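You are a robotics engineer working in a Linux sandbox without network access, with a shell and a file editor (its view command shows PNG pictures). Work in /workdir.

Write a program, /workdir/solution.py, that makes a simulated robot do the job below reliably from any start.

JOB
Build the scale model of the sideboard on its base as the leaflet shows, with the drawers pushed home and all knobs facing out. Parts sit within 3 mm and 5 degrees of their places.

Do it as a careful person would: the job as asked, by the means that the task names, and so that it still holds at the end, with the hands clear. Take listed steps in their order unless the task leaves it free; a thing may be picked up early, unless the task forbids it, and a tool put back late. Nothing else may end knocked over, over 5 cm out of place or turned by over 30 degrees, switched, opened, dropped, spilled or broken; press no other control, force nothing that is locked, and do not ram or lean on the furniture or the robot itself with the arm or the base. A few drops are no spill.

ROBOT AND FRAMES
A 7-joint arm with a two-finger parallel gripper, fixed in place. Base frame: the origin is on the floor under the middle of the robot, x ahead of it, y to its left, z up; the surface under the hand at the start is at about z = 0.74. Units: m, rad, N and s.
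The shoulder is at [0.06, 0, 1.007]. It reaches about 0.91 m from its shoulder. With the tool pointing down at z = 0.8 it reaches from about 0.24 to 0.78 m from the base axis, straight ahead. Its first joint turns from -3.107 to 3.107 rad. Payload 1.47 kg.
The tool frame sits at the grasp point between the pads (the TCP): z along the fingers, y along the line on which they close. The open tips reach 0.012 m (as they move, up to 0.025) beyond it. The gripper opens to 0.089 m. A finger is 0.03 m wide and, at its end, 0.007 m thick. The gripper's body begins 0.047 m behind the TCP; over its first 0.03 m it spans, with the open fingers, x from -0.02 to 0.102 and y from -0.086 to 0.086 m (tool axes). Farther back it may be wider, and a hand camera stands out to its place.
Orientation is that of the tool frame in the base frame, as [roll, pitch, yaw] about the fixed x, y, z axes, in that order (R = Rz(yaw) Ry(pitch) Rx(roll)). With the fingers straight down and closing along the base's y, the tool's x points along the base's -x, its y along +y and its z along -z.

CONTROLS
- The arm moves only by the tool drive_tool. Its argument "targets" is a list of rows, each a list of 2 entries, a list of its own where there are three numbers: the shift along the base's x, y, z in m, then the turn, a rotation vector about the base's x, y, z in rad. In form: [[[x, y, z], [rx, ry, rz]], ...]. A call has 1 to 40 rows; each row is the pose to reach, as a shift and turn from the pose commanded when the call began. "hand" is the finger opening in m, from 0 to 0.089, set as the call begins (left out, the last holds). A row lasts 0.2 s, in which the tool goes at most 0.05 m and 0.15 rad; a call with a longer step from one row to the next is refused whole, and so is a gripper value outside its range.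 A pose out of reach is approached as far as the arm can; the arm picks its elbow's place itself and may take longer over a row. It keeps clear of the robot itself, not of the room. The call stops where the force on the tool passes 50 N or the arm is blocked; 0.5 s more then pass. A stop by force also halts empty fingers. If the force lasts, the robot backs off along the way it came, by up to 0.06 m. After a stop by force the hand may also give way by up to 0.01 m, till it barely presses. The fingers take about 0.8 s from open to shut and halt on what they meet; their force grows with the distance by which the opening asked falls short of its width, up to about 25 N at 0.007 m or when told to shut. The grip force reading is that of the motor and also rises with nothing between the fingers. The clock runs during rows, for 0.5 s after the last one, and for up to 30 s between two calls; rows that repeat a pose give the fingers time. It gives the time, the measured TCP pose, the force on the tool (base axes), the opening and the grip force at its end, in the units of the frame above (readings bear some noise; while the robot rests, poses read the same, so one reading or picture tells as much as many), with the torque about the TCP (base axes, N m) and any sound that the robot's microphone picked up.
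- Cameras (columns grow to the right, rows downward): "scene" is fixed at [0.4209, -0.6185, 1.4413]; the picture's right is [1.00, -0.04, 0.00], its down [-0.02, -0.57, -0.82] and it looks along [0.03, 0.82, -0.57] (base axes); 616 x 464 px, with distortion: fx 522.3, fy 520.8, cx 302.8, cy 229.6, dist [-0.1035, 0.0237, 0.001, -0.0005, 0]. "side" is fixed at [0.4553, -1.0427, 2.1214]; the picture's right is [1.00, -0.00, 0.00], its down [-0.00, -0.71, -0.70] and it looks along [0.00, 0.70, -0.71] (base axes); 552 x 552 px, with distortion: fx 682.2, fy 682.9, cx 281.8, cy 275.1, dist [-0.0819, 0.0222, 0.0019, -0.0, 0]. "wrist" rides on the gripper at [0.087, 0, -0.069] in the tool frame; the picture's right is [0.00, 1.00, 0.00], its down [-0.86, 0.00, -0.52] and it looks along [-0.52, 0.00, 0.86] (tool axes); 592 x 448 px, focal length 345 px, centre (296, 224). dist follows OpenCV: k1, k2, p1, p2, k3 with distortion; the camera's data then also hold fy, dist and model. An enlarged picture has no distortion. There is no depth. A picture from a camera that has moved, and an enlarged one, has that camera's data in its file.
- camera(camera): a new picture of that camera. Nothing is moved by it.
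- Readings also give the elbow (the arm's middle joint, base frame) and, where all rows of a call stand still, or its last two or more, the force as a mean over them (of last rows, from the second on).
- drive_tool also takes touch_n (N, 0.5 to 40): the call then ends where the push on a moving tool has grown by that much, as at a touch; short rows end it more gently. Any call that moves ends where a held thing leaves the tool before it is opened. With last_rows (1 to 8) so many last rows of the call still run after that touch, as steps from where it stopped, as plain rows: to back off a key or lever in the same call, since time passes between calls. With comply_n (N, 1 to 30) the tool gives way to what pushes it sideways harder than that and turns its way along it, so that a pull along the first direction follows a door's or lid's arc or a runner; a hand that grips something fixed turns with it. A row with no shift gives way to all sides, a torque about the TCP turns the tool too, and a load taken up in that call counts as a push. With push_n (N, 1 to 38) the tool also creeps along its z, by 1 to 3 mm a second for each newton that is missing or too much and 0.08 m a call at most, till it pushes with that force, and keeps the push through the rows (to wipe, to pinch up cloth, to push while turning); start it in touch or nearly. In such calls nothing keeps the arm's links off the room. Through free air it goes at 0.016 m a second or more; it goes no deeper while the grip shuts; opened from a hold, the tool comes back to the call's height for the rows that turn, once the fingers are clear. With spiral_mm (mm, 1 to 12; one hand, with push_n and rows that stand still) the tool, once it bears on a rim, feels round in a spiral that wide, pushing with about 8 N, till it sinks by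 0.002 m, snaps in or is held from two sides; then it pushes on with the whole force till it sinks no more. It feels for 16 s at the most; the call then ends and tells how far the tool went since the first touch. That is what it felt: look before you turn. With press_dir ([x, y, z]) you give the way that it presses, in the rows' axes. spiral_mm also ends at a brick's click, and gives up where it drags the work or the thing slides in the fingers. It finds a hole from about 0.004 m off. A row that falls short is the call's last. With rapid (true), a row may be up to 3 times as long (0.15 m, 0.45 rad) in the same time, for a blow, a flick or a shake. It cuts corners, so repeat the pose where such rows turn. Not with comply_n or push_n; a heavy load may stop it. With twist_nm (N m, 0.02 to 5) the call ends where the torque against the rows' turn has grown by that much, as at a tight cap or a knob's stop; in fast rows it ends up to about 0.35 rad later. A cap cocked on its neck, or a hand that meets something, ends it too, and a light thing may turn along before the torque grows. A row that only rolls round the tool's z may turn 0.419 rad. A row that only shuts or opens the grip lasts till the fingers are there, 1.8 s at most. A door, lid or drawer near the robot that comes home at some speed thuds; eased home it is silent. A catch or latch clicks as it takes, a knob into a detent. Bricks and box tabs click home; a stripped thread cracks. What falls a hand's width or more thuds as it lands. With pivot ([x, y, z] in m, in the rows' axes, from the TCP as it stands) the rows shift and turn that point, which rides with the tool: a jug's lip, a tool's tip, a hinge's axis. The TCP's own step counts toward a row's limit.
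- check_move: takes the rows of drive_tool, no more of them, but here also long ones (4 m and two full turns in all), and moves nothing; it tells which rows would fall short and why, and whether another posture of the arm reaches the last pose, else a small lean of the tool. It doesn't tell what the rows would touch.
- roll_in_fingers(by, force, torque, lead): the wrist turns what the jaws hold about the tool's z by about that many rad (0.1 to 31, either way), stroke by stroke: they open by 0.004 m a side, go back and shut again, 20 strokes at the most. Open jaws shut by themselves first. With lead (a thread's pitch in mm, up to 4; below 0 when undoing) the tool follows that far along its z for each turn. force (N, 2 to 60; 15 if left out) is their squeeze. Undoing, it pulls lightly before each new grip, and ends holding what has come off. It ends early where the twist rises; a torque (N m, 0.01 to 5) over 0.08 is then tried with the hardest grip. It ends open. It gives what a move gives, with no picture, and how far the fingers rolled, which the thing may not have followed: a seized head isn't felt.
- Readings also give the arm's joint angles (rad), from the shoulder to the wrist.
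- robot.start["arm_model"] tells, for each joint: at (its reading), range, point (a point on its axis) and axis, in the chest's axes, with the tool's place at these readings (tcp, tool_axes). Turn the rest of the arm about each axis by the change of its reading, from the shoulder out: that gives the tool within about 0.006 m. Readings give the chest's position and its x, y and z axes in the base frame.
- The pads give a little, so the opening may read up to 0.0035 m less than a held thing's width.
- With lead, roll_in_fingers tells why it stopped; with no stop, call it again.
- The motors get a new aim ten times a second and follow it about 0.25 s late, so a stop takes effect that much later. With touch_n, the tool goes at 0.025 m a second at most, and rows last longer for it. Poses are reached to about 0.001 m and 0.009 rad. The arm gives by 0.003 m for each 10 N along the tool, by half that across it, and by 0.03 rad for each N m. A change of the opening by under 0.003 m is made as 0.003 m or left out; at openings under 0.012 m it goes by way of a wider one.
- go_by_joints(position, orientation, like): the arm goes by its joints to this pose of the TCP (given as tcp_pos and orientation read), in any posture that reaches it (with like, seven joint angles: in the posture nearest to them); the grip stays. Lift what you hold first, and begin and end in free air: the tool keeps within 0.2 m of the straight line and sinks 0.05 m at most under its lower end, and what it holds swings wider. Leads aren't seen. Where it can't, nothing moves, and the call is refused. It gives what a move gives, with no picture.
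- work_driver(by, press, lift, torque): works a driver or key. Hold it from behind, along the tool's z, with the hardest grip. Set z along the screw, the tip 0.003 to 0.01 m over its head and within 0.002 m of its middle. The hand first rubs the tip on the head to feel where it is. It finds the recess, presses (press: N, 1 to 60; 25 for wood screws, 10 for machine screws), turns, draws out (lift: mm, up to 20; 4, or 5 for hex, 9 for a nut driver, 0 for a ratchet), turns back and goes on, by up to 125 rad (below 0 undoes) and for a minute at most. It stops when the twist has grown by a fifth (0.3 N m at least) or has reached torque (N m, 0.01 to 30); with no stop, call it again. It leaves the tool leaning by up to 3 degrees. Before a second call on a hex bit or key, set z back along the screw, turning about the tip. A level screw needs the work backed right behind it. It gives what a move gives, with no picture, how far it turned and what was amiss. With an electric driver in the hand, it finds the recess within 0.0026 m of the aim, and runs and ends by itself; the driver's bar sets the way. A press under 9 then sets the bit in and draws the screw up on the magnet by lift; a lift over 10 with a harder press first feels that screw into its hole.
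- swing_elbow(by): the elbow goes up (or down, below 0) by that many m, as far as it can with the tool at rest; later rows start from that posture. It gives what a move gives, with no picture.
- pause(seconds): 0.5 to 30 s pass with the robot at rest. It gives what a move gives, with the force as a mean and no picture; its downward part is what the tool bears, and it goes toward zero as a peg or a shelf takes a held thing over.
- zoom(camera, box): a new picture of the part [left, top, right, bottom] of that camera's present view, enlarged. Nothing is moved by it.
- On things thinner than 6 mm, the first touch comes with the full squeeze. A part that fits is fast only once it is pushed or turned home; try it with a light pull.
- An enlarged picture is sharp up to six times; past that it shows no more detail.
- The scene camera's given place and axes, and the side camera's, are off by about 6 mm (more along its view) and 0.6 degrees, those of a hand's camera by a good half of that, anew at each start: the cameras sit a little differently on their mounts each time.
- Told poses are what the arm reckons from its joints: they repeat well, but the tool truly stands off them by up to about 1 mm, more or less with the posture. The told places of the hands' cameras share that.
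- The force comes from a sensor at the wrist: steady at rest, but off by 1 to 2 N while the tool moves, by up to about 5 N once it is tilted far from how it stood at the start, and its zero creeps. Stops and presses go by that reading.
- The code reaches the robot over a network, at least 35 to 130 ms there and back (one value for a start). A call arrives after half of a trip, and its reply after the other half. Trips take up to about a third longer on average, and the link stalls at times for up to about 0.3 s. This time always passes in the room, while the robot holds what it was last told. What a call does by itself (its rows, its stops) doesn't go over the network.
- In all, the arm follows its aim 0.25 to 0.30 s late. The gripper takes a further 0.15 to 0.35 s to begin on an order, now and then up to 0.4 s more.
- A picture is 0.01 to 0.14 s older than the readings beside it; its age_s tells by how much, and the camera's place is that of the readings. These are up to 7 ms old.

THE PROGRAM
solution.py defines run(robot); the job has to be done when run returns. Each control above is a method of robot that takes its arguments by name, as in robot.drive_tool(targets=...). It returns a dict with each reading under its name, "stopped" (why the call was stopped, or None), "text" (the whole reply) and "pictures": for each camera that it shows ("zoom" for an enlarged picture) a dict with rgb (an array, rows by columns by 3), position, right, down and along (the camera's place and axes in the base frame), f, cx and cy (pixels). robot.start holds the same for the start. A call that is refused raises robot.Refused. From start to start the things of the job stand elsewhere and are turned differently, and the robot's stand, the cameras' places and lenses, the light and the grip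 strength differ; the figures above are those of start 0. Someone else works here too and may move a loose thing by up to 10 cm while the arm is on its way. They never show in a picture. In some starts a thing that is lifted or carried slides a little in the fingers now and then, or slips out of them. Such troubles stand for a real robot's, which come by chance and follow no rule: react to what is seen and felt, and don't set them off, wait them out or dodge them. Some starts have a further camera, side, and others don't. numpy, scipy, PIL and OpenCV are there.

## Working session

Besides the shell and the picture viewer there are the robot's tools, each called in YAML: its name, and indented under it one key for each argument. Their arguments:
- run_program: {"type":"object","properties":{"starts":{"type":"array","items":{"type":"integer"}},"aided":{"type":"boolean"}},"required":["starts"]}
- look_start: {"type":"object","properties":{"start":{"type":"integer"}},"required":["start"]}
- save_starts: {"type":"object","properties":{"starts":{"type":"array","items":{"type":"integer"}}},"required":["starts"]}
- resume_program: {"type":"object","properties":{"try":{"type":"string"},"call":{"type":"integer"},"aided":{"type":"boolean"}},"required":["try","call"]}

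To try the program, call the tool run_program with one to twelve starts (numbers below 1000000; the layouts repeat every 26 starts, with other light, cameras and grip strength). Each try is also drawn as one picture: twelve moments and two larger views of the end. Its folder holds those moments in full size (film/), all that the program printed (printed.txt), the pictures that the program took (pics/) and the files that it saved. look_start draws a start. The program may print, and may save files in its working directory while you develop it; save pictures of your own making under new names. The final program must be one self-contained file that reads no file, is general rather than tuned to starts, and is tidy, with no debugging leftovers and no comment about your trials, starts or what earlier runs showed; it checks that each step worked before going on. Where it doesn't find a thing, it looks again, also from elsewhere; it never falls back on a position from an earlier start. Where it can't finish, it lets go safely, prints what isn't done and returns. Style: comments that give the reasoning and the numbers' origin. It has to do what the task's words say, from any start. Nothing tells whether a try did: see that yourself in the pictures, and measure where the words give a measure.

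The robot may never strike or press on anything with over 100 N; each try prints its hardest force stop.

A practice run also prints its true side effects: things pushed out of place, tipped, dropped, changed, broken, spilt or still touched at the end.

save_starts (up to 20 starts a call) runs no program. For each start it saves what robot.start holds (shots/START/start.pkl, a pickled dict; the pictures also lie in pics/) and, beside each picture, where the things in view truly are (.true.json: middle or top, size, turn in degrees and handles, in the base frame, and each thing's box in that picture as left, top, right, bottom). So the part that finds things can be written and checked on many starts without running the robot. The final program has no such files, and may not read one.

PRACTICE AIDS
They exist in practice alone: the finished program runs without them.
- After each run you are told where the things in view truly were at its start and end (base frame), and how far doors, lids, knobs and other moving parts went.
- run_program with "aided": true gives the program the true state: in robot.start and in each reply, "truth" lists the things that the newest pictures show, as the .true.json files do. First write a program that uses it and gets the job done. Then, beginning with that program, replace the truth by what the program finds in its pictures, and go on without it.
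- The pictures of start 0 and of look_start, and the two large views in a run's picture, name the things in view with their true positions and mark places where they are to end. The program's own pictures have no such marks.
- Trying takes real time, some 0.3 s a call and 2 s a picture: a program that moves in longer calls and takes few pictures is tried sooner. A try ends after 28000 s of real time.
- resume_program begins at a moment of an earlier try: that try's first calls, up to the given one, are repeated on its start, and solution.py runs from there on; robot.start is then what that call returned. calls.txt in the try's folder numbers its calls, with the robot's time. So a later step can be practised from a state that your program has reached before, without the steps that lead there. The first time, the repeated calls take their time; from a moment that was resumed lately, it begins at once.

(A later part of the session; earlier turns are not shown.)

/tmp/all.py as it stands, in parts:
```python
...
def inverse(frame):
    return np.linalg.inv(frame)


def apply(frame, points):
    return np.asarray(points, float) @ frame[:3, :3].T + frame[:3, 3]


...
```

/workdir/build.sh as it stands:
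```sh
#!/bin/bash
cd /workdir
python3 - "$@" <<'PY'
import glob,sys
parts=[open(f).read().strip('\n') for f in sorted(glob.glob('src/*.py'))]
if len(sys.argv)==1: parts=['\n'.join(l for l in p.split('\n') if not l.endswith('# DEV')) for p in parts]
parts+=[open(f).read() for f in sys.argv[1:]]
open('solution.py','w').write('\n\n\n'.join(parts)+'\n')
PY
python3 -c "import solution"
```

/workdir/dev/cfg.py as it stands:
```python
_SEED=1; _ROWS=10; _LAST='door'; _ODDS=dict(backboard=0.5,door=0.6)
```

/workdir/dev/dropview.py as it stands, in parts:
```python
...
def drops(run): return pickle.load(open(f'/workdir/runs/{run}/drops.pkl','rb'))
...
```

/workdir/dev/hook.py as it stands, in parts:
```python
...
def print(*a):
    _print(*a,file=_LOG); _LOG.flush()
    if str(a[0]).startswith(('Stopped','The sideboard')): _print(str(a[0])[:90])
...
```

```bash
cd /workdir && cat src/e_bench.py
```

```text
# ---------------------------------------------------------------------------- the bench

BENCH_TOP = Solids.of([block(3000, 3000, (TABLE - 100, TABLE))])
ON_BENCH = pose(TABLE * Z)
# Along and across the base, this covers all of the bench that the arm reaches.
WORK_AREA = (-750, 800), (-350, 480)


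class Part(Thing):
    """A part of the kit, or a holder."""

    def __init__(self, kind, frame):
        super().__init__(kind.shape, frame, kind)
        self.seated = self.strayed = False


def resting(shape, turn=np.eye(4)):
    """The pose of the shape, turned so, on the bench top under the robot's origin."""
    return shifted(turn, (TABLE - shape.solids.at(turn).span(Z)[0]) * Z)


def redness(views, points, blockers):
    """(R - G) / (R + G) at each point: below 0 on the green bench, about 0.2 on the dark wood."""
    total = sum(view.colours(points) * view.shows(points, blockers)[:, None] for view in views)
    return (total[:, 0] - total[:, 1]) / (total[:, 0] + total[:, 1] + 1)


class Bench:
    """What stands where, and the looks by which it is found out."""

    def __init__(self, arm):
        self.arm, self.base, self.fixtures, self.holders, self.parts = arm, None, [], [], []
        self.green = self.top = None
        self.cameras = [Camera(arm.robot, name) for name in arm.robot.start["pictures"] if name != "wrist"]

    def things(self, *without):
        return [thing for thing in self.fixtures + self.holders + self.parts if thing not in without]

    def obstacles(self, *without):
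        return BENCH_TOP + solids_of(self.things(*without))

    def holder_of(self, part):
        return next((holder for holder in self.holders if holder.solids().gap(part.solids()) < 2), None)

    def at_hand(self, kind):
        """The loose parts of a kind, without those that another lies on."""
        loose = [part for part in self.parts if part.kind is kind and not part.seated]
        return [part for part in loose if all(
            part.shape.solids.at(shifted(part.frame, 6 * Z)).gap(other.solids()) > min(0, part.solids().gap(other.solids())) - 2
            for other in loose if other is not part)] or loose

    def move_to_view(self, point, away, **choices):
        self.arm.travel(self.arm.view_poses(point, away, self.obstacles(), **choices)[0], self.obstacles(), opening=WIDEST)

    def look_at(self, point, away, points=(), **choices):
        self.move_to_view(point, away, **choices)
        return self.arm.look(points)

    def watch(self, points, margin=15.0):
        """A view of the points from each fixed camera."""
        return [View(camera.picture(camera.whole.told, points, margin), camera.lens, self.arm.solids())
                for camera in self.cameras]

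    def sweep(self, bearings, radius):
        """Pictures straight down from 0.6 m above the bench, well above all that stands on it."""
        tools = [self.arm.joints.from_polar([bearing, radius, TABLE + 490, 0, 0, -31.1]) for bearing in bearings]
        if distance(tools[-1], self.arm.at) < distance(tools[0], self.arm.at):
            tools.reverse()
        views = []
        for tool in tools:
            self.arm.travel(tool, self.obstacles(), opening=WIDEST)
            views.append(self.arm.look())
        return views

    def detect(self, plan, shape, rests, count, known, headings=360, plausible=lambda frame: True):
        """Up to count good fits of the shape that overlap neither each other nor the known things."""
        blockers, spread = solids_of(known), leeway(6, 6, 0.7, 0.3, 0.3, 4)
        fits = []
        for rest in rests:
            for guess in plan.candidates(shape, rest, 3 + 2 * count, headings):
                # From above, a drawer looks much the same whichever way it is turned.
                for turn in (0, 90, 180, 270) if shape is DRAWER.shape else (0,):
                    start = turned(guess, guess[:3, 3], Z, turn)
                    fits.append(refine(plan.views, shape, start, spread, blockers, reaches=(6, 3, 2)))
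        found = []
        for fit in sorted(fits, key=lambda fit: -fit.evidence):
            solids = shape.solids.at(fit.frame)
            if len(found) < count and fit.score > 0.62 and solids.gap(blockers) > -4 and plausible(fit.frame):
                found.append(fit)
                blockers += solids
        return found

    def find_base(self, views):
        def fits_from(guess):
            # Until the camera's seat is known the views disagree, so each is fitted by itself.
            return [refine([view], BASE, guess, leeway(6, 6, 3, 0.3, 0.3, 4), Solids(), reaches=(8, 5, 3, 2)) for view in views]

        guesses = Plan(views, np.eye(4), (-300, 850), (-850, 850)).candidates(BASE, pose(BASE_TOP * Z), 5, 180)
        fits = max(map(fits_from, guesses), key=lambda fits: sum(fit.evidence for fit in fits))
        best = max(fits, key=lambda fit: fit.evidence)
        if best.evidence < 25:
            raise Trouble("the base is not to be seen")
        frame = pose((*best.frame[:2, 3], BASE_TOP)) @ spin(Z, heading(best.frame[:3, 0]))
        self.base = Thing(BASE, frame if frame[:2, 1] @ frame[:2, 3] > 0 else frame @ spin(Z, 180))

    def calibrate(self, views):
        """Fits the base, which is level and at a known height, together with the camera's seat.

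        It takes views from near and far, with the hand turned as it will be at work. The seat is
        off by up to 10 mm, too far for the edges to draw it in. So the base is first found in
        each view by itself: the shift of the camera that makes these agree is the first guess.
        """
        lens, base = self.arm.camera.lens, self.base
        lens.offset = np.eye(4)
        rows, places, close_ups = [np.r_[0, 0, 0, 3 * Z]], [3 * BASE_TOP], []
        for x, away, roll, slant in ((0, 330, 0, 0), (-90, 240, 90, 31), (0, 240, 0, 31), (90, 240, -90, 31)):
            view = self.look_at(apply(base.frame, (x, 0, 0)), away, rolls=(roll, 0), slants=(slant, 15))
            fit = locate([view], BASE, base.frame, leeway(24, 24, 12, 0, 0, 1), leeway(5, 5, 5, 0.3, 0.3, 1),
                         Solids(), step=2.0)
            close_ups.append(view)
            if fit.score > 0.7:
                rows += list(np.c_[-view.told[:3, :3], np.eye(3)])
                places += list(fit.frame[:3, 3])
        guess = np.linalg.lstsq(np.r_[rows, 0.1 * np.eye(6)[:3]], np.r_[places, 0, 0, 0], rcond=None)[0]
        lens.offset = pose(guess[:3])
        fit = refine(views + close_ups, BASE, pose((*guess[3:5], BASE_TOP), turn_of(base.frame)),
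                     leeway(8, 8, 0.3, 0.05, 0.05, 2), Solids(), reaches=(6, 4, 3, 2, 1, 0.6), calibrate=True)
        if fit.score < 0.75:
            lens.offset = np.eye(4)
            raise Trouble("the base does not fit its pictures")
        base.frame = fit.frame

    def find_leaflet(self, views):
        """It stands somewhere behind the base and matters only as an obstacle."""
        def fit_from(frame, span):
            return locate(views, LEAFLET, frame, leeway(span, span, 0, 0, 0, span / 3.5), leeway(8, 8, 1, 0.5, 0.5, 3),
                          Solids(), step=5.0)

        guesses = [self.base.frame @ pose((x, y, TABLE - BASE_TOP)) for x in (-160, 0, 160) for y in (180, 330)]
        fits = [fit_from(fit_from(guess, 80).frame, 30) for guess in guesses]
        best = max(fits, key=lambda fit: fit.shown * (fit.score - 0.4))
        return [Thing(LEAFLET, best.frame)] if best.score > 0.45 else []

    def map_top(self, views):
        """Notes where the bare green top shows, on a 10 mm grid; its hull is the bench's outline."""
        grid = np.array(list(itertools.product(range(-700, 700, 10), range(-400, 300, 10), [TABLE - BASE_TOP])))
        points = apply(self.base.frame, grid)
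        red = redness(views, points, Solids())
        green = (red < np.percentile(red, 15) / 2).reshape(140, 70).astype(np.uint8)
        green = cv2.morphologyEx(green, cv2.MORPH_OPEN, np.ones((3, 3))).ravel() > 0
        self.top = cv2.convexHull(points[green, :2].astype(np.float32))
        # It will be bare, too, where the loose parts and their shadows are now.
        covered = solids_of(self.parts).grown(30.0).contain(points) & [self.inside(point) > 0 for point in points]
        self.green = points[green | covered, :2]

    def inside(self, point):
        """How far the point lies within the bench's outline."""
        return cv2.pointPolygonTest(self.top, (float(point[0]), float(point[1])), True)

    def bare_spots(self, size, part):
        """Poses, square to the base, on patches of this size that are free for the part; those within easy reach first."""
        scaled = 2 * self.green @ self.base.frame[:2, :2] / size
        filled = cKDTree(scaled).query_ball_point(scaled, 1.0, p=np.inf, return_length=True)
        patch, things, taken = Solids.of([block(*size, (TABLE, TABLE + 50))]), solids_of(self.things(part)), []
        for k in np.argsort(np.abs(np.linalg.norm(self.green - self.arm.joints.shoulder[:2], axis=1) - 520)):
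            if filled[k] >= 0.97 * filled.max() and all(np.linalg.norm(scaled[k] - other) > 0.85 for other in taken):
                spot = pose((*self.green[k], 0)) @ spin(Z, heading(self.base.frame[:3, 0]))
                if patch.at(spot).gap(things) > 5:
                    taken.append(scaled[k])
                    yield spot

    def find_kit(self, views):
        """The holders and the loose parts, roughly. Until stock is taken, a holder counts as full."""
        plan = Plan(views, self.base.frame, *WORK_AREA)
        holders, parts = [], []
        for kind in (TRAY, BOARD_RACK, WALL_RACK):
            found = self.detect(plan, kind.full, [ON_BENCH], 1, self.fixtures + holders, 360 if kind is TRAY else 180)
            if not found:
                raise Trouble(f"the {kind.name} is not to be seen")
            holders.append(Part(kind, found[0].frame))
            holders[-1].shape = kind.full

        def dark(frame):
            return np.median(redness(views, apply(frame, np.linspace((-170, 0, 6), (170, 0, 6), 30)), Solids())) > 0.06

        for kind, count, options in ((PLANK, 2, {"headings": 180, "plausible": dark}), (DRAWER, 3, {})):
            found = self.detect(plan, kind.shape, [resting(kind.shape)], count, self.fixtures + holders + parts, **options)
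            if len(found) < count:
                raise Trouble(f"a {kind.name} is not to be seen")
            parts += [Part(kind, fit.frame) for fit in found]
        self.holders, self.parts = holders, parts

    def take_stock(self, thing):
        """Looks down on a holder from three sides and tells which part stands in which spot."""
        holder = thing.kind
        spots = np.array([spot[:3, 3] for spot in holder.spots])
        along = np.eye(3)[np.ptp(spots, axis=0).argmax()]
        top = holder.full.solids.span(Z)[1] * Z
        corners = thing.solids().corners()
        views = [self.look_at(apply(thing.frame, top + offset * along), 230, corners) for offset in (-90, 0, 90)]
        thing.frame = refine(views, holder.full, thing.frame, leeway(3, 3, 0.5, 0.2, 0.2, 1), self.obstacles(thing),
                             reaches=(3, 2, 1)).frame
        fits = {}
        for k, spot in enumerate(holder.spots):
            blockers = Shape.joined(holder.members[:k + 1] + holder.members[k + 2:]).solids.at(thing.frame)
            for kind in set(holder.kinds):
                # Uprights may lean in their slots, about their feet.
                foot = thing.frame @ spot @ pose(kind.shape.solids.span(Z)[0] * Z)
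                spans = leeway(1, 1, 0, 0, 4 * (holder is WALL_RACK), 0)
                turns = (0,) if any(turn[2, 2] > 0 for turn in kind.alike[1:]) else (0, 180)
                fits[k, kind] = max((locate(views, kind.shape, thing.frame @ spot @ spin(Z, turn), spans,
                                            leeway(2, 2, 0.5, 2, 2, 1), blockers, foot) for turn in turns),
                                    key=lambda fit: fit.evidence)
        kinds = max(itertools.permutations(holder.kinds), key=lambda order: sum(fits[entry].evidence for entry in enumerate(order)))
        thing.shape = holder.shape
        self.parts += [Part(kind, fits[k, kind].frame) for k, kind in enumerate(kinds)]

    def settle(self, camera, views):
        """Corrects a fixed camera's pose by what the hand camera has found; gives whether that worked."""
        things = [thing for thing in self.things() if thing.shape is not LEAFLET]
        whole, told = Shape.joined([(thing.shape, thing.frame) for thing in things]), camera.whole.told
        # It is told to within about 6 mm and 0.6 degrees; the search covers three times that.
        fit = locate(views, whole, np.eye(4), leeway(0, 0, 0, 2, 2, 2), leeway(6, 6, 12, 0.5, 0.5, 0.5),
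                     self.obstacles(*things), told, step=4.0)
        camera.lens.offset = inverse(told) @ inverse(fit.frame) @ told
        return fit.score > 0.6

    def survey(self):
        """Finds everything; while something is missing, pictures from other places are added."""
        views, calibrated = [], False
        for bearings, radius in ((range(-90, 109, 33), 560), (range(-75, 106, 30), 420), (range(-80, 101, 20), 640)):
            views += self.sweep(bearings, radius)
            try:
                if not calibrated:
                    self.find_base(views)
                    self.fixtures = [self.base] + self.find_leaflet(views)
                    self.calibrate(views)
                    self.fixtures = [self.base] + (self.find_leaflet(views) or self.fixtures[1:])
                    calibrated = True
                self.find_kit(views)
                self.map_top(views)
                break
            except Trouble as trouble:
                missing = trouble
        else:
            raise missing
        outline = solids_of([self.base] + self.holders).corners()
        watched = []
        for holder in sorted(self.holders, key=lambda holder: heading(holder.frame[:3, 3])):
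            self.take_stock(holder)
            watched.append(self.watch(outline, 30.0))
        self.cameras = [camera for camera, views in zip(self.cameras, zip(*watched)) if self.settle(camera, views)]

    def review(self):
        """Looks at the whole model; gives whether all that was seated is still there. What has gone counts as loose."""
        middle, corners = apply(self.base.frame, 50 * Z), self.base.solids().grown(50.0).corners()
        views = self.watch(corners) + [self.look_at(middle, 330, rolls=(135, -135, 90, -90, 0), slants=(31, 15))]
        seated = [part for part in self.parts if part.seated]
        for part in seated:
            fit = refine(views, part.shape, part.frame, leeway(1, 1, 1, 1, 1, 1), self.obstacles(part))
            print(f"  review {part.kind.name} {fit.score:.2f} {fit.shown:.0f}")  # DEV
            # Parts in place score 0.7 and more; empty places get up to 0.6 from their neighbours' edges.
            part.seated = fit.score > 0.6 or fit.shown < 30
        return all(part.seated for part in seated)

    def follow_holder(self, views, holder, missing):
        """Finds a holder anew, since it is loose, and moves its parts with it."""
        moving = [holder] + [part for part in self.parts if self.holder_of(part) is holder]
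        whole = Shape.joined([(thing.shape, inverse(holder.frame) @ thing.frame) for thing in moving if thing is not missing])
        known = self.things(missing, *moving)
        fit = refine(views, whole, holder.frame, leeway(3, 3, 0.3, 0.1, 0.1, 2), solids_of(known), reaches=(4, 2, 1))
        if fit.score < 0.6:
            plan = Plan(views, holder.frame @ spin(Z, -60), (-300, 300), (-300, 300))
            fit = next(iter(self.detect(plan, whole, [ON_BENCH], 1, known, 120)), Fit(holder.frame))
        change = fit.frame @ inverse(holder.frame)
        for thing in moving:
            thing.frame = change @ thing.frame

    def remeasure(self, views, middle, part, *unseen):
        """Measures the loose parts that this one may have knocked; an upright leans in its slot by up to 9 degrees."""
        for other in self.parts:
            if other is not part and not other.seated and np.linalg.norm(other.frame[:3, 3] - middle) < 100:
                foot = other.frame @ pose(other.shape.solids.span(Z)[0] * Z)
                fit = locate(views, other.shape, other.frame, leeway(3, 3, 0, 0, 12 * (other.kind in (END, DIVIDER)), 0),
                             leeway(2, 2, 0.5, 1, 2, 2), self.obstacles(other, *unseen), foot)
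                if fit.score > 0.6:
                    other.frame = fit.frame

    def room_for(self, part):
        """Gives a test of whether the part could lie at a pose, if it may overlap others by so much."""
        # It may stand in a holder's slot, reach 3.4 mm into the model's grooves, and push loose parts aside.
        loose = [other for other in self.parts if other is not part and not other.seated]
        solid = self.obstacles(part, *self.holders, *loose)
        taken = sum((other.kind.body.solids.at(other.frame).grown(1.5) for other in loose), solids_of(self.holders))

        def test(frame, overlap=6.0):
            return (self.inside(frame[:3, 3]) > 0 and not taken.contain(frame[None, :3, 3])[0]
                    and part.kind.body.solids.at(frame).gap(solid, 0.0) > -overlap)

        return test

    def recognise(self, views, part, guesses):
        """Takes the best of the guesses at the part's body, tried each way round; gives whether one fits."""
        kind, blockers, spread, room = part.kind, self.obstacles(part), leeway(4, 4, 4, 6, 6, 6), self.room_for(part)

        def best_first(fits, overlap):
            return sorted((fit for fit in fits if room(fit.frame, overlap) and kind.shape.solids.at(fit.frame).gap(blockers) < 5),
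                          key=lambda fit: -fit.evidence)

        swaps = {tuple(np.abs(turn).round().ravel()): turn for turn in kind.mistakes()}.values()
        bodies = best_first((refine(views, kind.body, guess @ turn, spread, blockers, reaches=(8, 5, 2, 1))
                             for guess in [part.frame, *guesses] if room(guess, 12.0) for turn in swaps), 9.0)
        fits = best_first((refine(views, kind.shape, body.frame @ turn, spread, blockers, reaches=(6, 3, 2, 1, 0.6))
                           for body in bodies[:3] for turn in kind.mistakes()), 5.0)
        stay = refine(views, kind.shape, part.frame, spread / 4, blockers)
        # A few edges fit by chance almost anywhere, so a new pose needs about a whole view's worth.
        # Where its other ways round look the same, it keeps the one it had.
        best = max([stay] + [fit for fit in fits if fit.evidence > 50], key=lambda fit: fit.evidence + 30 * (fit is stay))
        print("  recognised", [(round(float(f.score), 2), round(f.shown), f.frame[:3, 3].round().tolist()) for f in [stay] + fits[:3]])  # DEV
        if best.score < 0.7:
            return False
        sunk = TABLE - kind.shape.solids.at(best.frame).span(Z)[0]
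        part.frame = shifted(best.frame, sunk * Z * (sunk > -1.5))
        return True

    def flat_guesses(self, plan, kind):
        """Likely poses of a part that lies on the bench, or flat on a holder, on the base or on the model."""
        turns = [turn for _, turn in sorted(zip(kind.size, (spin(Y, 90), spin(X, 90), UPRIGHT)), key=lambda side: side[0])]
        rests, bearers = [resting(kind.body, turn) for turn in turns], self.obstacles().grown(4.0)
        guesses = [guess for rest in rests[:1 if kind is PLANK else 3] for guess in plan.candidates(kind.body, rest, 10, 180)]
        for thing in [self.base, *self.holders[:1], *[part for part in self.parts if part.seated][:1]]:
            raised = plan.candidates(kind.body, shifted(rests[0], (thing.solids().span(Z)[1] - TABLE) * Z), 25, 180)
            guesses += [guess for guess in raised if bearers.contain(guess[None, :3, 3] - kind.size.min() / 2 * Z)[0]][:6]
        return guesses

    def search_near(self, views, part, middle):
        """Brings the things round the middle up to date, then looks for the part among the edges that are left."""
        for holder in self.holders:
            if np.linalg.norm(holder.frame[:3, 3] - middle) < 200:
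                self.follow_holder(views, holder, part)
        self.remeasure(views, middle, part, part)
        strays, room = Strays(views, middle, self.things(part)), self.room_for(part)
        guesses = self.flat_guesses(Plan(views, pose(middle), (-300, 300), (-300, 300)), part.kind)
        for span in (70, 150):
            guesses += strays.poses(part.kind.body, np.r_[middle[:2] - span, TABLE], middle + (span, span, 75), room)[:8]
        found = self.recognise(views, part, guesses)
        if found:
            self.remeasure(views, part.frame[:3, 3], part)
        return found

    def look_about(self, middle):
        """Six views of a spot from places far apart, and those of the fixed cameras."""
        arm = self.arm
        tools = arm.view_poses(middle, 300, self.obstacles())
        chosen, views = tools[:1], []
        while len(chosen) < min(6, len(tools)):
            chosen.append(max(tools, key=lambda tool: min(distance(tool @ MOUNT, other @ MOUNT) for other in chosen)))
        for tool in sorted(chosen, key=lambda tool: arm.joints.polar(tool)[3]):
            arm.travel(tool, self.obstacles(), opening=WIDEST)
            # The arm may hide the spot from the fixed cameras, so they look at the start and at the end.
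            views += [arm.look()] + (self.watch(middle, 170.0) if not views else [])
        return views + self.watch(middle, 170.0)

    def find_again(self, part, spot):
        """Looks for a part that has fallen or been moved: round the spot first, then all over the bench."""
        part.strayed = True
        for radius in (560, 420, 640, None):
            over_base = self.base.solids().gap(Solids(np.eye(3), spot, (0, 0, 500))) < 0
            middle = np.r_[spot[:2], 45 + (BASE_TOP if over_base else TABLE)]
            if self.search_near(self.look_about(middle), part, middle):
                return
            if radius:
                views = self.sweep(range(-84, 109, 16), radius)
                self.recognise(views, part, self.flat_guesses(Plan(views, self.base.frame, *WORK_AREA), part.kind))
                spot = part.frame[:3, 3]
        raise Trouble(f"the {part.kind.name} is lost")
```

```bash
cd /workdir && cat dev/exp3.py && cat dev/cfg_exp3.py && cat dev/t_case.py && ls runs | tail -30
```

```text
# ---- dev: lays boards down and raises them again
def _run(robot):
    arm = Arm(robot); bench = Bench(arm); arm.unfold(); bench.survey(); b = Builder(arm, bench); P=b.planner
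    rng=np.random.default_rng(int(abs(bench.base.frame[0,3]))+_SEED)
    far=Place(DOOR,pose((0,0,0)),-Z,10)
    def say(*a): _print(*a); print('SAY',*a)
    def take(part):
        obs=bench.obstacles(part); slides=functools.cache(P.slide_to_stop); best=(np.inf,None,None)
        for g in part.kind.grasps:
            if g.cost>best[0] or g.width!=4: continue
            e,r=P.effort(part.frame@g.tool,(g.width,g.opening),obs),None
            if e==np.inf: e,r=P.raising(part,g,obs,slides)
            if e+g.cost<best[0]: best=(e+g.cost,g,r)
        if best[1] is None: say('  no way'); return None
        c,g,r=best
        if not b.come_over(Move(part,g,far,None,0,r)): return take(part)
        if r:
            r=P.raising(part,g,bench.obstacles(part),P.slide_to_stop)[1]
            if r is None: say('  gone'); return None
            s=P.slide_to_stop(part,part.frame[:3,:3]@g.up,g.lever)
            say('  raise flat',r.flat,'L',g.lever,'slide %.0f cost %.1f'%s,'c %.1f'%c,np.round(arm.joints.polar(r.start)),'call',robot.n,'pic',len(_VIEWS))
            follow=arm.follow
            def staged(path,**o):
                if len(path)<8 or o: return follow(path,**o)
                n=len(path); cuts=[0,n-43,n-30,n-21,n-9,n-5,n] if r.flat else [0,4,n-4,n]; f0=arm.force; fs=[]
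                for i,j in zip(cuts,cuts[1:]):
                    if j>max(i,0):
                        s=follow(path[max(i,0):j]); fs.append(np.round(arm.force-f0,1).tolist())
                        if _PICS: bench.watch(np.r_[r.end[None,:3,3],r.frame[None,:3,3]-45*Z],55)
                        if s: return s
                print('   F',fs)
            arm.follow=staged
            try: b.raise_board(part,r)
            finally: arm.follow=follow
        b.pick(part,g,far)
        return True
    def lay(part,level):
        obs=bench.obstacles(part); things=solids_of(bench.things(part))
        held=b.held; up_p=b.grasp.up
        for _ in range(3000):
            spot=np.r_[bench.green[rng.integers(len(bench.green))],0]; yaw=rng.uniform(0,360); up=spin(Z,yaw)[:3,0]; z=TABLE
            if level=='base': spot=apply(bench.base.frame,(rng.uniform(-120,120),rng.choice([-1,1])*22,0))*(1,1,0); z=BASE_TOP; up=bench.base.frame[:3,1]*np.sign((spot-bench.base.frame[:3,3])@bench.base.frame[:3,1])
            if level=='plank':
                pl=[p for p in bench.parts if p.kind is PLANK][rng.integers(2)]; up=pl.frame[:3,1]*rng.choice([-1,1]); spot=(apply(pl.frame,(rng.uniform(-150,150),0,0))-up*rng.uniform(15,40))*(1,1,0); up=spin(Z,rng.uniform(-20,20))[:3,:3]@up
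            if not 330<np.linalg.norm(spot[:2]-(60,0))<690 or bench.inside(spot)<70: continue
            flat=Solids.of([block(112,112,(z+1+11*(level=='plank'),z+30))]).at(pose(spot)@spin(Z,heading(up)))
            if flat.gap(things)<0: continue
            L=abs(part.kind.size@up_p); d=spin(np.cross(Z,up),35)[:3,:3]@Z; foot=spot-up*L/2+(z+3)*Z
            for sgn in rng.permutation([-1,1]):
                n=np.cross(d,np.cross(Z,up))*sgn
                F=np.eye(4); F[:3,:3]=np.c_[d,n,np.cross(d,n)]@np.c_[up_p,Y,np.cross(up_p,Y)].T; F[:3,3]=foot+d*L/2
                t=F@inverse(held)
                if P.effort(t,(4,40),obs)<1 and P.effort(shifted(t,40*d),(40,),obs)<1 and part.shape.solids.at(F).gap(things)>1: break
            else: continue
            arm.travel(shifted(t,40*Z),obs,part.shape.solids.at(held)); arm.go(t,10); arm.grip(24); arm.go(shifted(arm.aim,35*d),10); arm.go(shifted(arm.aim,40*Z)); b.part=None
            part.frame=turned(F,foot,np.cross(Z,up),55); part.frame[2,3]=z+2
            return True
        return False
    def see(part):
        mid=np.r_[part.frame[:2,3],TABLE+30]
        vs=[bench.look_at(mid,280,rolls=(r,0),slants=(15,0,31)) for r in (60,-60)]+bench.watch(mid,120)
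        for h in bench.holders:
            if np.linalg.norm(h.frame[:3,3]-mid)<200: bench.follow_holder(vs,h,part)
        bench.remeasure(vs,mid,part,part)
        if not bench.recognise(vs,part,bench.flat_guesses(Plan(vs,pose(mid),(-160,160),(-160,160)),part.kind)): bench.find_again(part,mid)
        _STATES.append(_state(bench))
        say(part.kind.name[:6],part.frame[:3,3].round(),'tilt %.0f'%np.degrees(np.arccos(abs(part.frame[2,1]))),'face',round(part.frame[2,1]),'state',len(_STATES)-1)
    for kind,levels in _TRIALS:
        kind=globals()[kind]
        part=[p for p in bench.parts if p.kind is kind and not p.strayed][0]
        try:
            take(part)
            for level in levels:
                if not lay(part,level): say('cannot lay',level); continue
                see(part); part.strayed=True
                for k in range(3):
                    try:
                        if take(part): say('  OK w %.1f'%arm.opening); break
                        way=spin(Z,rng.uniform(0,360))[:3,0]
                        d=next(filter(None,(P.drag_to(part,50*spin(Z,a)[:3,:3]@way) for a in range(0,360,30))),None)
                        if d is None: break
                        b.come_over(d); p0=part.frame; b.carry_out(d,far); see(part); say('  drag wanted',(d.end-p0)[:2,3].round(),'got',(part.frame-p0)[:2,3].round())
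                    except Trouble as t:
                        say('  FAIL',t); b.part=None; arm.go(shifted(arm.aim,50*Z),15); see(part)
                if not b.part: break
            if b.part:
                b.origin=Place(kind,pose((0,0,0)),-Z,18); lay(part,'bench'); see(part)
        except Trouble as t: say('ABORT',t); b.part=None; arm.rise(TABLE+250)
_SEED=1; _PICS=1; _TRIALS=[('WIDE_BOARD',['bench','bench','base']),('NARROW_BOARD',['bench','plank'])]
# plan chain for the last state of recorded searches: RUN[:k]
from dev.t_plan2 import *
def load_case(run,k):
    R=pickle.load(open(f'runs/{run}/rec.pkl','rb')); d=drops(run)[k]; b=bench_from(d['state'],R); part=b.parts[d['part']]
    if d.get('found') is not None: part.frame=d['found']
    first=bench_from(R['states'][0],R)
    grid=apply(b.base.frame,np.array(list(itertools.product(range(-700, 700, 10), range(-400, 300, 10), [TABLE - BASE_TOP]))))
    cov=solids_of([p for p in first.parts if p.kind in (PLANK,DRAWER)]).grown(30.).contain(grid)&[b.inside(p)>0 for p in grid]
    b.green=grid[cov|(cKDTree(b.green).query(grid[:,:2])[0]<3),:2]
    return b,part,d.get('found') is not None
def go(a):
    run,k=a; b,part,ok=load_case(run,k)
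    return f'{run}:{k} {part.kind.name} z{part.frame[2,3]:.0f} up {part.frame[2,:3].round(2)}: '+(chain(b,part) if ok else 'not found')
def cases(args):
    J=[]
    for a in args:
        run=a.split(':')[0]
        if ':' in a: J+=[(run,int(k)) for k in a.split(':')[1].split(',')]; continue
        seen=[]
        for k,d in enumerate(drops(run)):
            f=d.get('found')
            if f is not None and all(distance(f,o)>5 for o in seen): seen.append(f); J.append((run,k))
    return J
if __name__=='__main__':
    with mp.Pool(2) as p:
        for o in p.imap(go,cases(sys.argv[1:]),1): print(o,flush=True)
034_start84
034_start85
034_start86
034_start87
034_start88
034_start89
034_start90
035_start104
035_start105
035_start106
035_start107
035_start108
035_start109
035_start110
035_start111
035_start112
035_start113
035_start114
035_start116
036_start130
036_start131
036_start132
036_start133
037_start111
038_start134
038_start135
038_start136
038_start137
038_start138
038_start140
```

```bash
cd /workdir && ./build.sh && cat dev/resume.py && cat dev/mkresume.py && cat dev/t_plan2.py && ls runs | sed 's/_start.*//' | uniq -c | tr '\n' ' ' && ls runs/*/drops.pkl | wc -l
```

```text
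# ---- dev: goes on from a recorded state
import base64 as _b64, zlib as _zlib
def _run(robot):
    B=_pickle.loads(_zlib.decompress(_b64.b64decode(_BLOB))); st=B['state']; pics={}
    for n in ('wrist','scene','side')[:len(B['lenses'])]:
        rep=robot.camera(camera=n); pics[n]=rep['pictures'][n]
    robot.start={**robot.pause(seconds=0.5),**B['start'],'pictures':pics}
    arm=Arm(robot); bench=Bench(arm)
    for lens,o in zip(_LENSES,B['lenses']): lens.offset=o
    bench.green,bench.top=st['green'].astype(float),st['top']
    for n,f in st['fixtures']:
        g=globals()[n]
        if isinstance(g,Holder): bench.holders.append(Part(g,f))
        else: bench.fixtures.append(Thing(g,f))
    bench.base=bench.fixtures[0]
    for n,f,s in st['parts']:
        p=Part(globals()[n],f); p.seated=s; bench.parts.append(p)
    grid=apply(bench.base.frame,np.array(list(itertools.product(range(-700,700,10),range(-400,300,10),[TABLE-BASE_TOP]))))
    cov=solids_of([Thing(globals()[n].shape,f) for n,f,s in B['first'] if n in ('PLANK','DRAWER')]).grown(30.).contain(grid)&[bench.inside(p)>0 for p in grid]
    bench.green=grid[cov|(cKDTree(bench.green).query(grid[:,:2])[0]<3),:2]
    if B['lost'] is not None:
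        p=bench.parts.pop(B['lost']); p.strayed=True; bench.parts.insert(0,p)
    B_=Builder(arm,bench); first=min(k for k in range(len(STEPS)) if B_.unfilled(STEPS[k:k+1]))
    STEPS[:]=STEPS[first:first+globals().get('_NSTEPS',9)]
    try: B_.build(); print('The sideboard is built.')
    except (Trouble,robot.Refused) as t: print(f'Stopped: {t}')
    arm.rise(TABLE+300)
# usage: mkresume RUN drop-index|sINDEX  -> dev/cfg.py with the state; prints the call to resume from
import sys,pickle,base64,zlib,numpy as np
run,k=sys.argv[1:3]
R=pickle.load(open(f'runs/{run}/rec.pkl','rb'))
if k[0]=='s':
    st=R['states'][int(k[1:])]; lost=None
    call=[int(l.split()[2]) for l in open(f'runs/{run}/log.txt') if l.startswith('fill call')][int(k[1:])]
else:
    d=pickle.load(open(f'runs/{run}/drops.pkl','rb'))[int(k)]; st=d['state']; lost=d['part']
    call=R['views'][d['views'][-1]]['call']
    if d.get('found') is not None: st['parts'][lost]=(st['parts'][lost][0],d['found'],False)
st['green']=st['green'].astype(np.float32)
blob=dict(state=st,lost=lost,lenses=R['lenses'],start={k:R['start'][k] for k in ('arm_model','chest axes','chest position')},first=R['states'][0]['parts'])
open('dev/state_blob.py','w').write('_BLOB=%r\n'%base64.b64encode(zlib.compress(pickle.dumps(blob))))
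print('resume',run,'call',call)
from dev.state import *
from dev.dropview import drops
import multiprocessing as mp
def chain(b,part):
    pl=Planner(b.arm.joints,b); out=[]
    place=next(q for q in (p.at(b.base.frame) for st in STEPS for p in st if p.kind is part.kind) if not any(o.seated and distance(o.frame,q.frame)<3 for o in b.parts))
    for it in range(8):
        t=time.process_time(); s=pl.next_step([part],place); dt=time.process_time()-t
        if s is None: out.append(f'NONE {dt:.0f}s'); break
        if isinstance(s,Drag): out.append(f'drag {distance(s.end,part.frame):.0f}/{angle_between(s.end,part.frame):.0f} {dt:.0f}s'); part.frame=s.end; part.frame=toppled(part); continue
        lean=lambda f:np.degrees(np.arccos(-(f@s.grasp.tool)[2,2]))
        txt=('FLIP ' if s.raising.flat else 'SCOOP ') if s.raising else ''
        txt+=f'd{s.grasp.depth:.0f} c{s.grasp.cost:.1f} {lean(s.raising.frame if s.raising else part.frame):.0f}>{lean(s.goal):.0f} {dt:.0f}s'
        if s.place is place: out.append('place '+txt); break
        out.append(('stage ' if abs(s.goal[2,2])>0.9 else 'turned ' if s.place.holder else 'lying ')+txt); part.frame=s.goal
    return ' | '.join(out)
def setup(job):
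    (run,k),res=job
    R=pickle.load(open(f'runs/{run}/rec.pkl','rb')); D=drops(run); d=D[k]; b=bench_from(d['state'],R); part=b.parts[d['part']]
    if res is not None:
        first=bench_from(D[0]['state'],R)
        for p,q in zip(b.parts,first.parts): p.frame=q.frame
        part.frame=res[2]
        for place in [p for st in STEPS for p in st]:
            if place.kind is part.kind: break
            p=next(p for p in b.parts if p.kind is place.kind and not p.seated); p.frame,p.seated=place.at(b.base.frame).frame,True
    return b,part
def one(job):
    (run,k),res=job; b,part=setup(job)
    return f"{run[-2:]}.{k} {part.kind.name} tilt {np.degrees(np.arccos(abs(part.frame[2,2]))):.0f}: "+chain(b,part)
def jobs(): return pickle.load(open('dev/found.pkl','rb'))+[(('017_start10',3),None)]
if __name__=='__main__':
    with mp.Pool(2) as p:
        for o in p.imap(one,jobs(),1):
            if 'c0.0' not in o or '|' in o: print(o)
      1 002       1 003       1 004       1 005       1 006      12 007       1 008       1 009       1 010       2 011       6 012       2 013       4 014       1 015       1 016       4 017       1 019       1 020       1 021       1 022       1 023       2 024       4 025       1 026       8 027       6 028       5 029       6 030       2 031       6 032       1 033       8 034      12 035       4 036       1 037       6 038 58
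```

```bash
cd /workdir && cat dev/mapdrop.py && cat dev/t_plan.py | head -60
```

```text
from dev.map import *
from dev.t_case import load_case
ims=[]
for a in sys.argv[1:]:
    run,k=a.split(':'); b,part,ok=load_case(run,int(k))
    im,px=bmap(b,[part],0.9,a); c=px(part.frame[:3,3])[0]; x=int(np.clip(c[0]-300,0,im.shape[1]-600)); im=im[200:650,x:x+600].copy()
    cv2.putText(im,a+' z%.0f '%part.frame[2,3]+str(part.frame[2,:3].round(2)),(3,14),0,0.5,(255,255,0),1); ims.append(im)
mont(ims,'v/a.png',3 if len(ims)!=4 else 2,1.0)
from dev.state import *
import multiprocessing as mp
def one(run):
    R=pickle.load(open(f'runs/{run}/rec.pkl','rb')); out=[run]
    b=bench_from(R['states'][0],R); pl=Planner(b.arm.joints,b)
    for place in [p for st in STEPS for p in st]:
        place=place.at(b.base.frame)
        for it in range(4):
            t=time.process_time()
            parts=[p for p in b.parts if p.kind is place.kind and not p.seated]
            try: s=pl.next_step(parts,place)
            except Trouble as e: out.append(f'{place.kind.name}: TROUBLE {e} {time.process_time()-t:.1f}s'); parts[0].frame,parts[0].seated=place.frame,True; break
            dt=time.process_time()-t
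            if isinstance(s,Drag):
                out.append(f'{place.kind.name}: drag {s.shift.round()} {b.arm.joints.polar(s.tool).round()} {dt:.1f}s'); s.part.frame=shifted(s.part.frame,s.shift)
            elif s.place is not place:
                out.append(f'{place.kind.name}: stage {ps(s.goal)} cost {s.grasp.cost:.1f} {dt:.1f}s'); s.part.frame=s.goal
            else:
                e,short=pl.effort_at(place,s.goal@s.grasp.closed,s.grasp,b.obstacles(s.part))
                txt=f'{place.kind.name}: c{s.grasp.cost:.1f} e{e:.1f} short {short} {dt:.1f}s'
                s.part.frame,s.part.seated=place.frame,True
                kind=place.kind
                pts=[(0,-46,-3)] if kind is DRAWER else [kind.size*(x,0,0.5) for x in (0,-0.35,0.35)]
                txt+=' push '+''.join('-' if pl.press_on(s.part,apply(place.frame,p),place.way,-(short+6)*place.way) is None else '+' for p in pts)
                out.append(txt); break
    return out
if __name__=='__main__':
    with mp.Pool(2) as p:
        for o in p.map(one,sys.argv[1:],1): print(' | '.join(o),'\n')
```

```bash
cd /workdir && cat > dev/t_list.py <<'E'
from dev.t_case import *
import glob,os
for f in sorted(glob.glob('runs/*/drops.pkl')):
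    run=f.split('/')[1]
    try: D=drops(run)
    except Exception as e: print(run,'err'); continue
    seen=set()
    for k,d in enumerate(D):
        name=d['state']['parts'][d['part']][0]
        if name not in ('WIDE_BOARD','NARROW_BOARD','DOOR') or d['part'] in seen: continue
        fr=d.get('found')
        if fr is None: continue
        seen.add(d['part'])
        p=apply(inverse(d['state']['base']),fr[:3,3])
        print(run,k,name[:6],'xy',p[:2].round(),'z %.0f'%fr[2,3],'tilt %.0f'%np.degrees(np.arccos(abs(fr[2,1]))),'r %.0f'%np.linalg.norm(fr[:2,3]-(60,0)))
E
dev/py -m dev.t_list
```

```text
030_start54 0 NARROW xy [225. 126.] z 743 tilt 1 r 681
030_start55 0 WIDE_B xy [22. 48.] z 784 tilt 82 r 488
030_start55 1 WIDE_B xy [293.   0.] z 793 tilt 88 r 578
030_start55 2 NARROW xy [ 291. -113.] z 793 tilt 90 r 499
030_start55 4 DOOR xy [-102. -129.] z 757 tilt 6 r 296
030_start55 6 DOOR xy [130. -93.] z 754 tilt 4 r 403
030_start57 0 WIDE_B xy [284. -60.] z 793 tilt 90 r 463
030_start57 2 NARROW xy [225.  19.] z 757 tilt 19 r 497
030_start58 0 WIDE_B xy [135. 268.] z 743 tilt 1 r 774
030_start58 3 NARROW xy [131.  89.] z 782 tilt 4 r 597
030_start59 0 WIDE_B xy [127.  39.] z 879 tilt 90 r 603
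030_start59 1 NARROW xy [213. -64.] z 758 tilt 24 r 567
030_start59 2 NARROW xy [-170.  104.] z 742 tilt 0 r 596
031_start35 4 NARROW xy [-511.  -42.] z 743 tilt 1 r 675
031_start64 0 NARROW xy [-560. -140.] z 757 tilt 25 r 675
032_start80 0 WIDE_B xy [284.  47.] z 793 tilt 90 r 639
035_start106 0 NARROW xy [283. -68.] z 793 tilt 90 r 546
035_start114 0 NARROW xy [ 418. -142.] z 743 tilt 1 r 550
038_start135 0 WIDE_B xy [281. -50.] z 805 tilt 77 r 467
038_start135 1 NARROW xy [ 217. -100.] z 764 tilt 18 r 389
038_start135 2 NARROW xy [285. -96.] z 792 tilt 88 r 433
038_start136 0 WIDE_B xy [251.  93.] z 759 tilt 22 r 641
038_start136 7 NARROW xy [253.  37.] z 768 tilt 1 r 591
038_start137 0 WIDE_B xy [296.  69.] z 756 tilt 18 r 724
038_start137 3 NARROW xy [198. -60.] z 778 tilt 56 r 562
038_start138 0 WIDE_B xy [282.  47.] z 810 tilt 79 r 665
038_start138 2 NARROW xy [268. -36.] z 793 tilt 88 r 591
038_start138 3 DOOR xy [275. -25.] z 768 tilt 0 r 605
038_start138 11 DOOR xy [ 447. -196.] z 747 tilt 6 r 629
038_start140 0 WIDE_B xy [330.  -3.] z 793 tilt 88 r 611
038_start140 1 WIDE_B xy [326. -43.] z 793 tilt 90 r 574
038_start140 2 NARROW xy [ 189. -102.] z 753 tilt 14 r 464
038_start140 3 NARROW xy [325. -41.] z 768 tilt 0 r 575
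```

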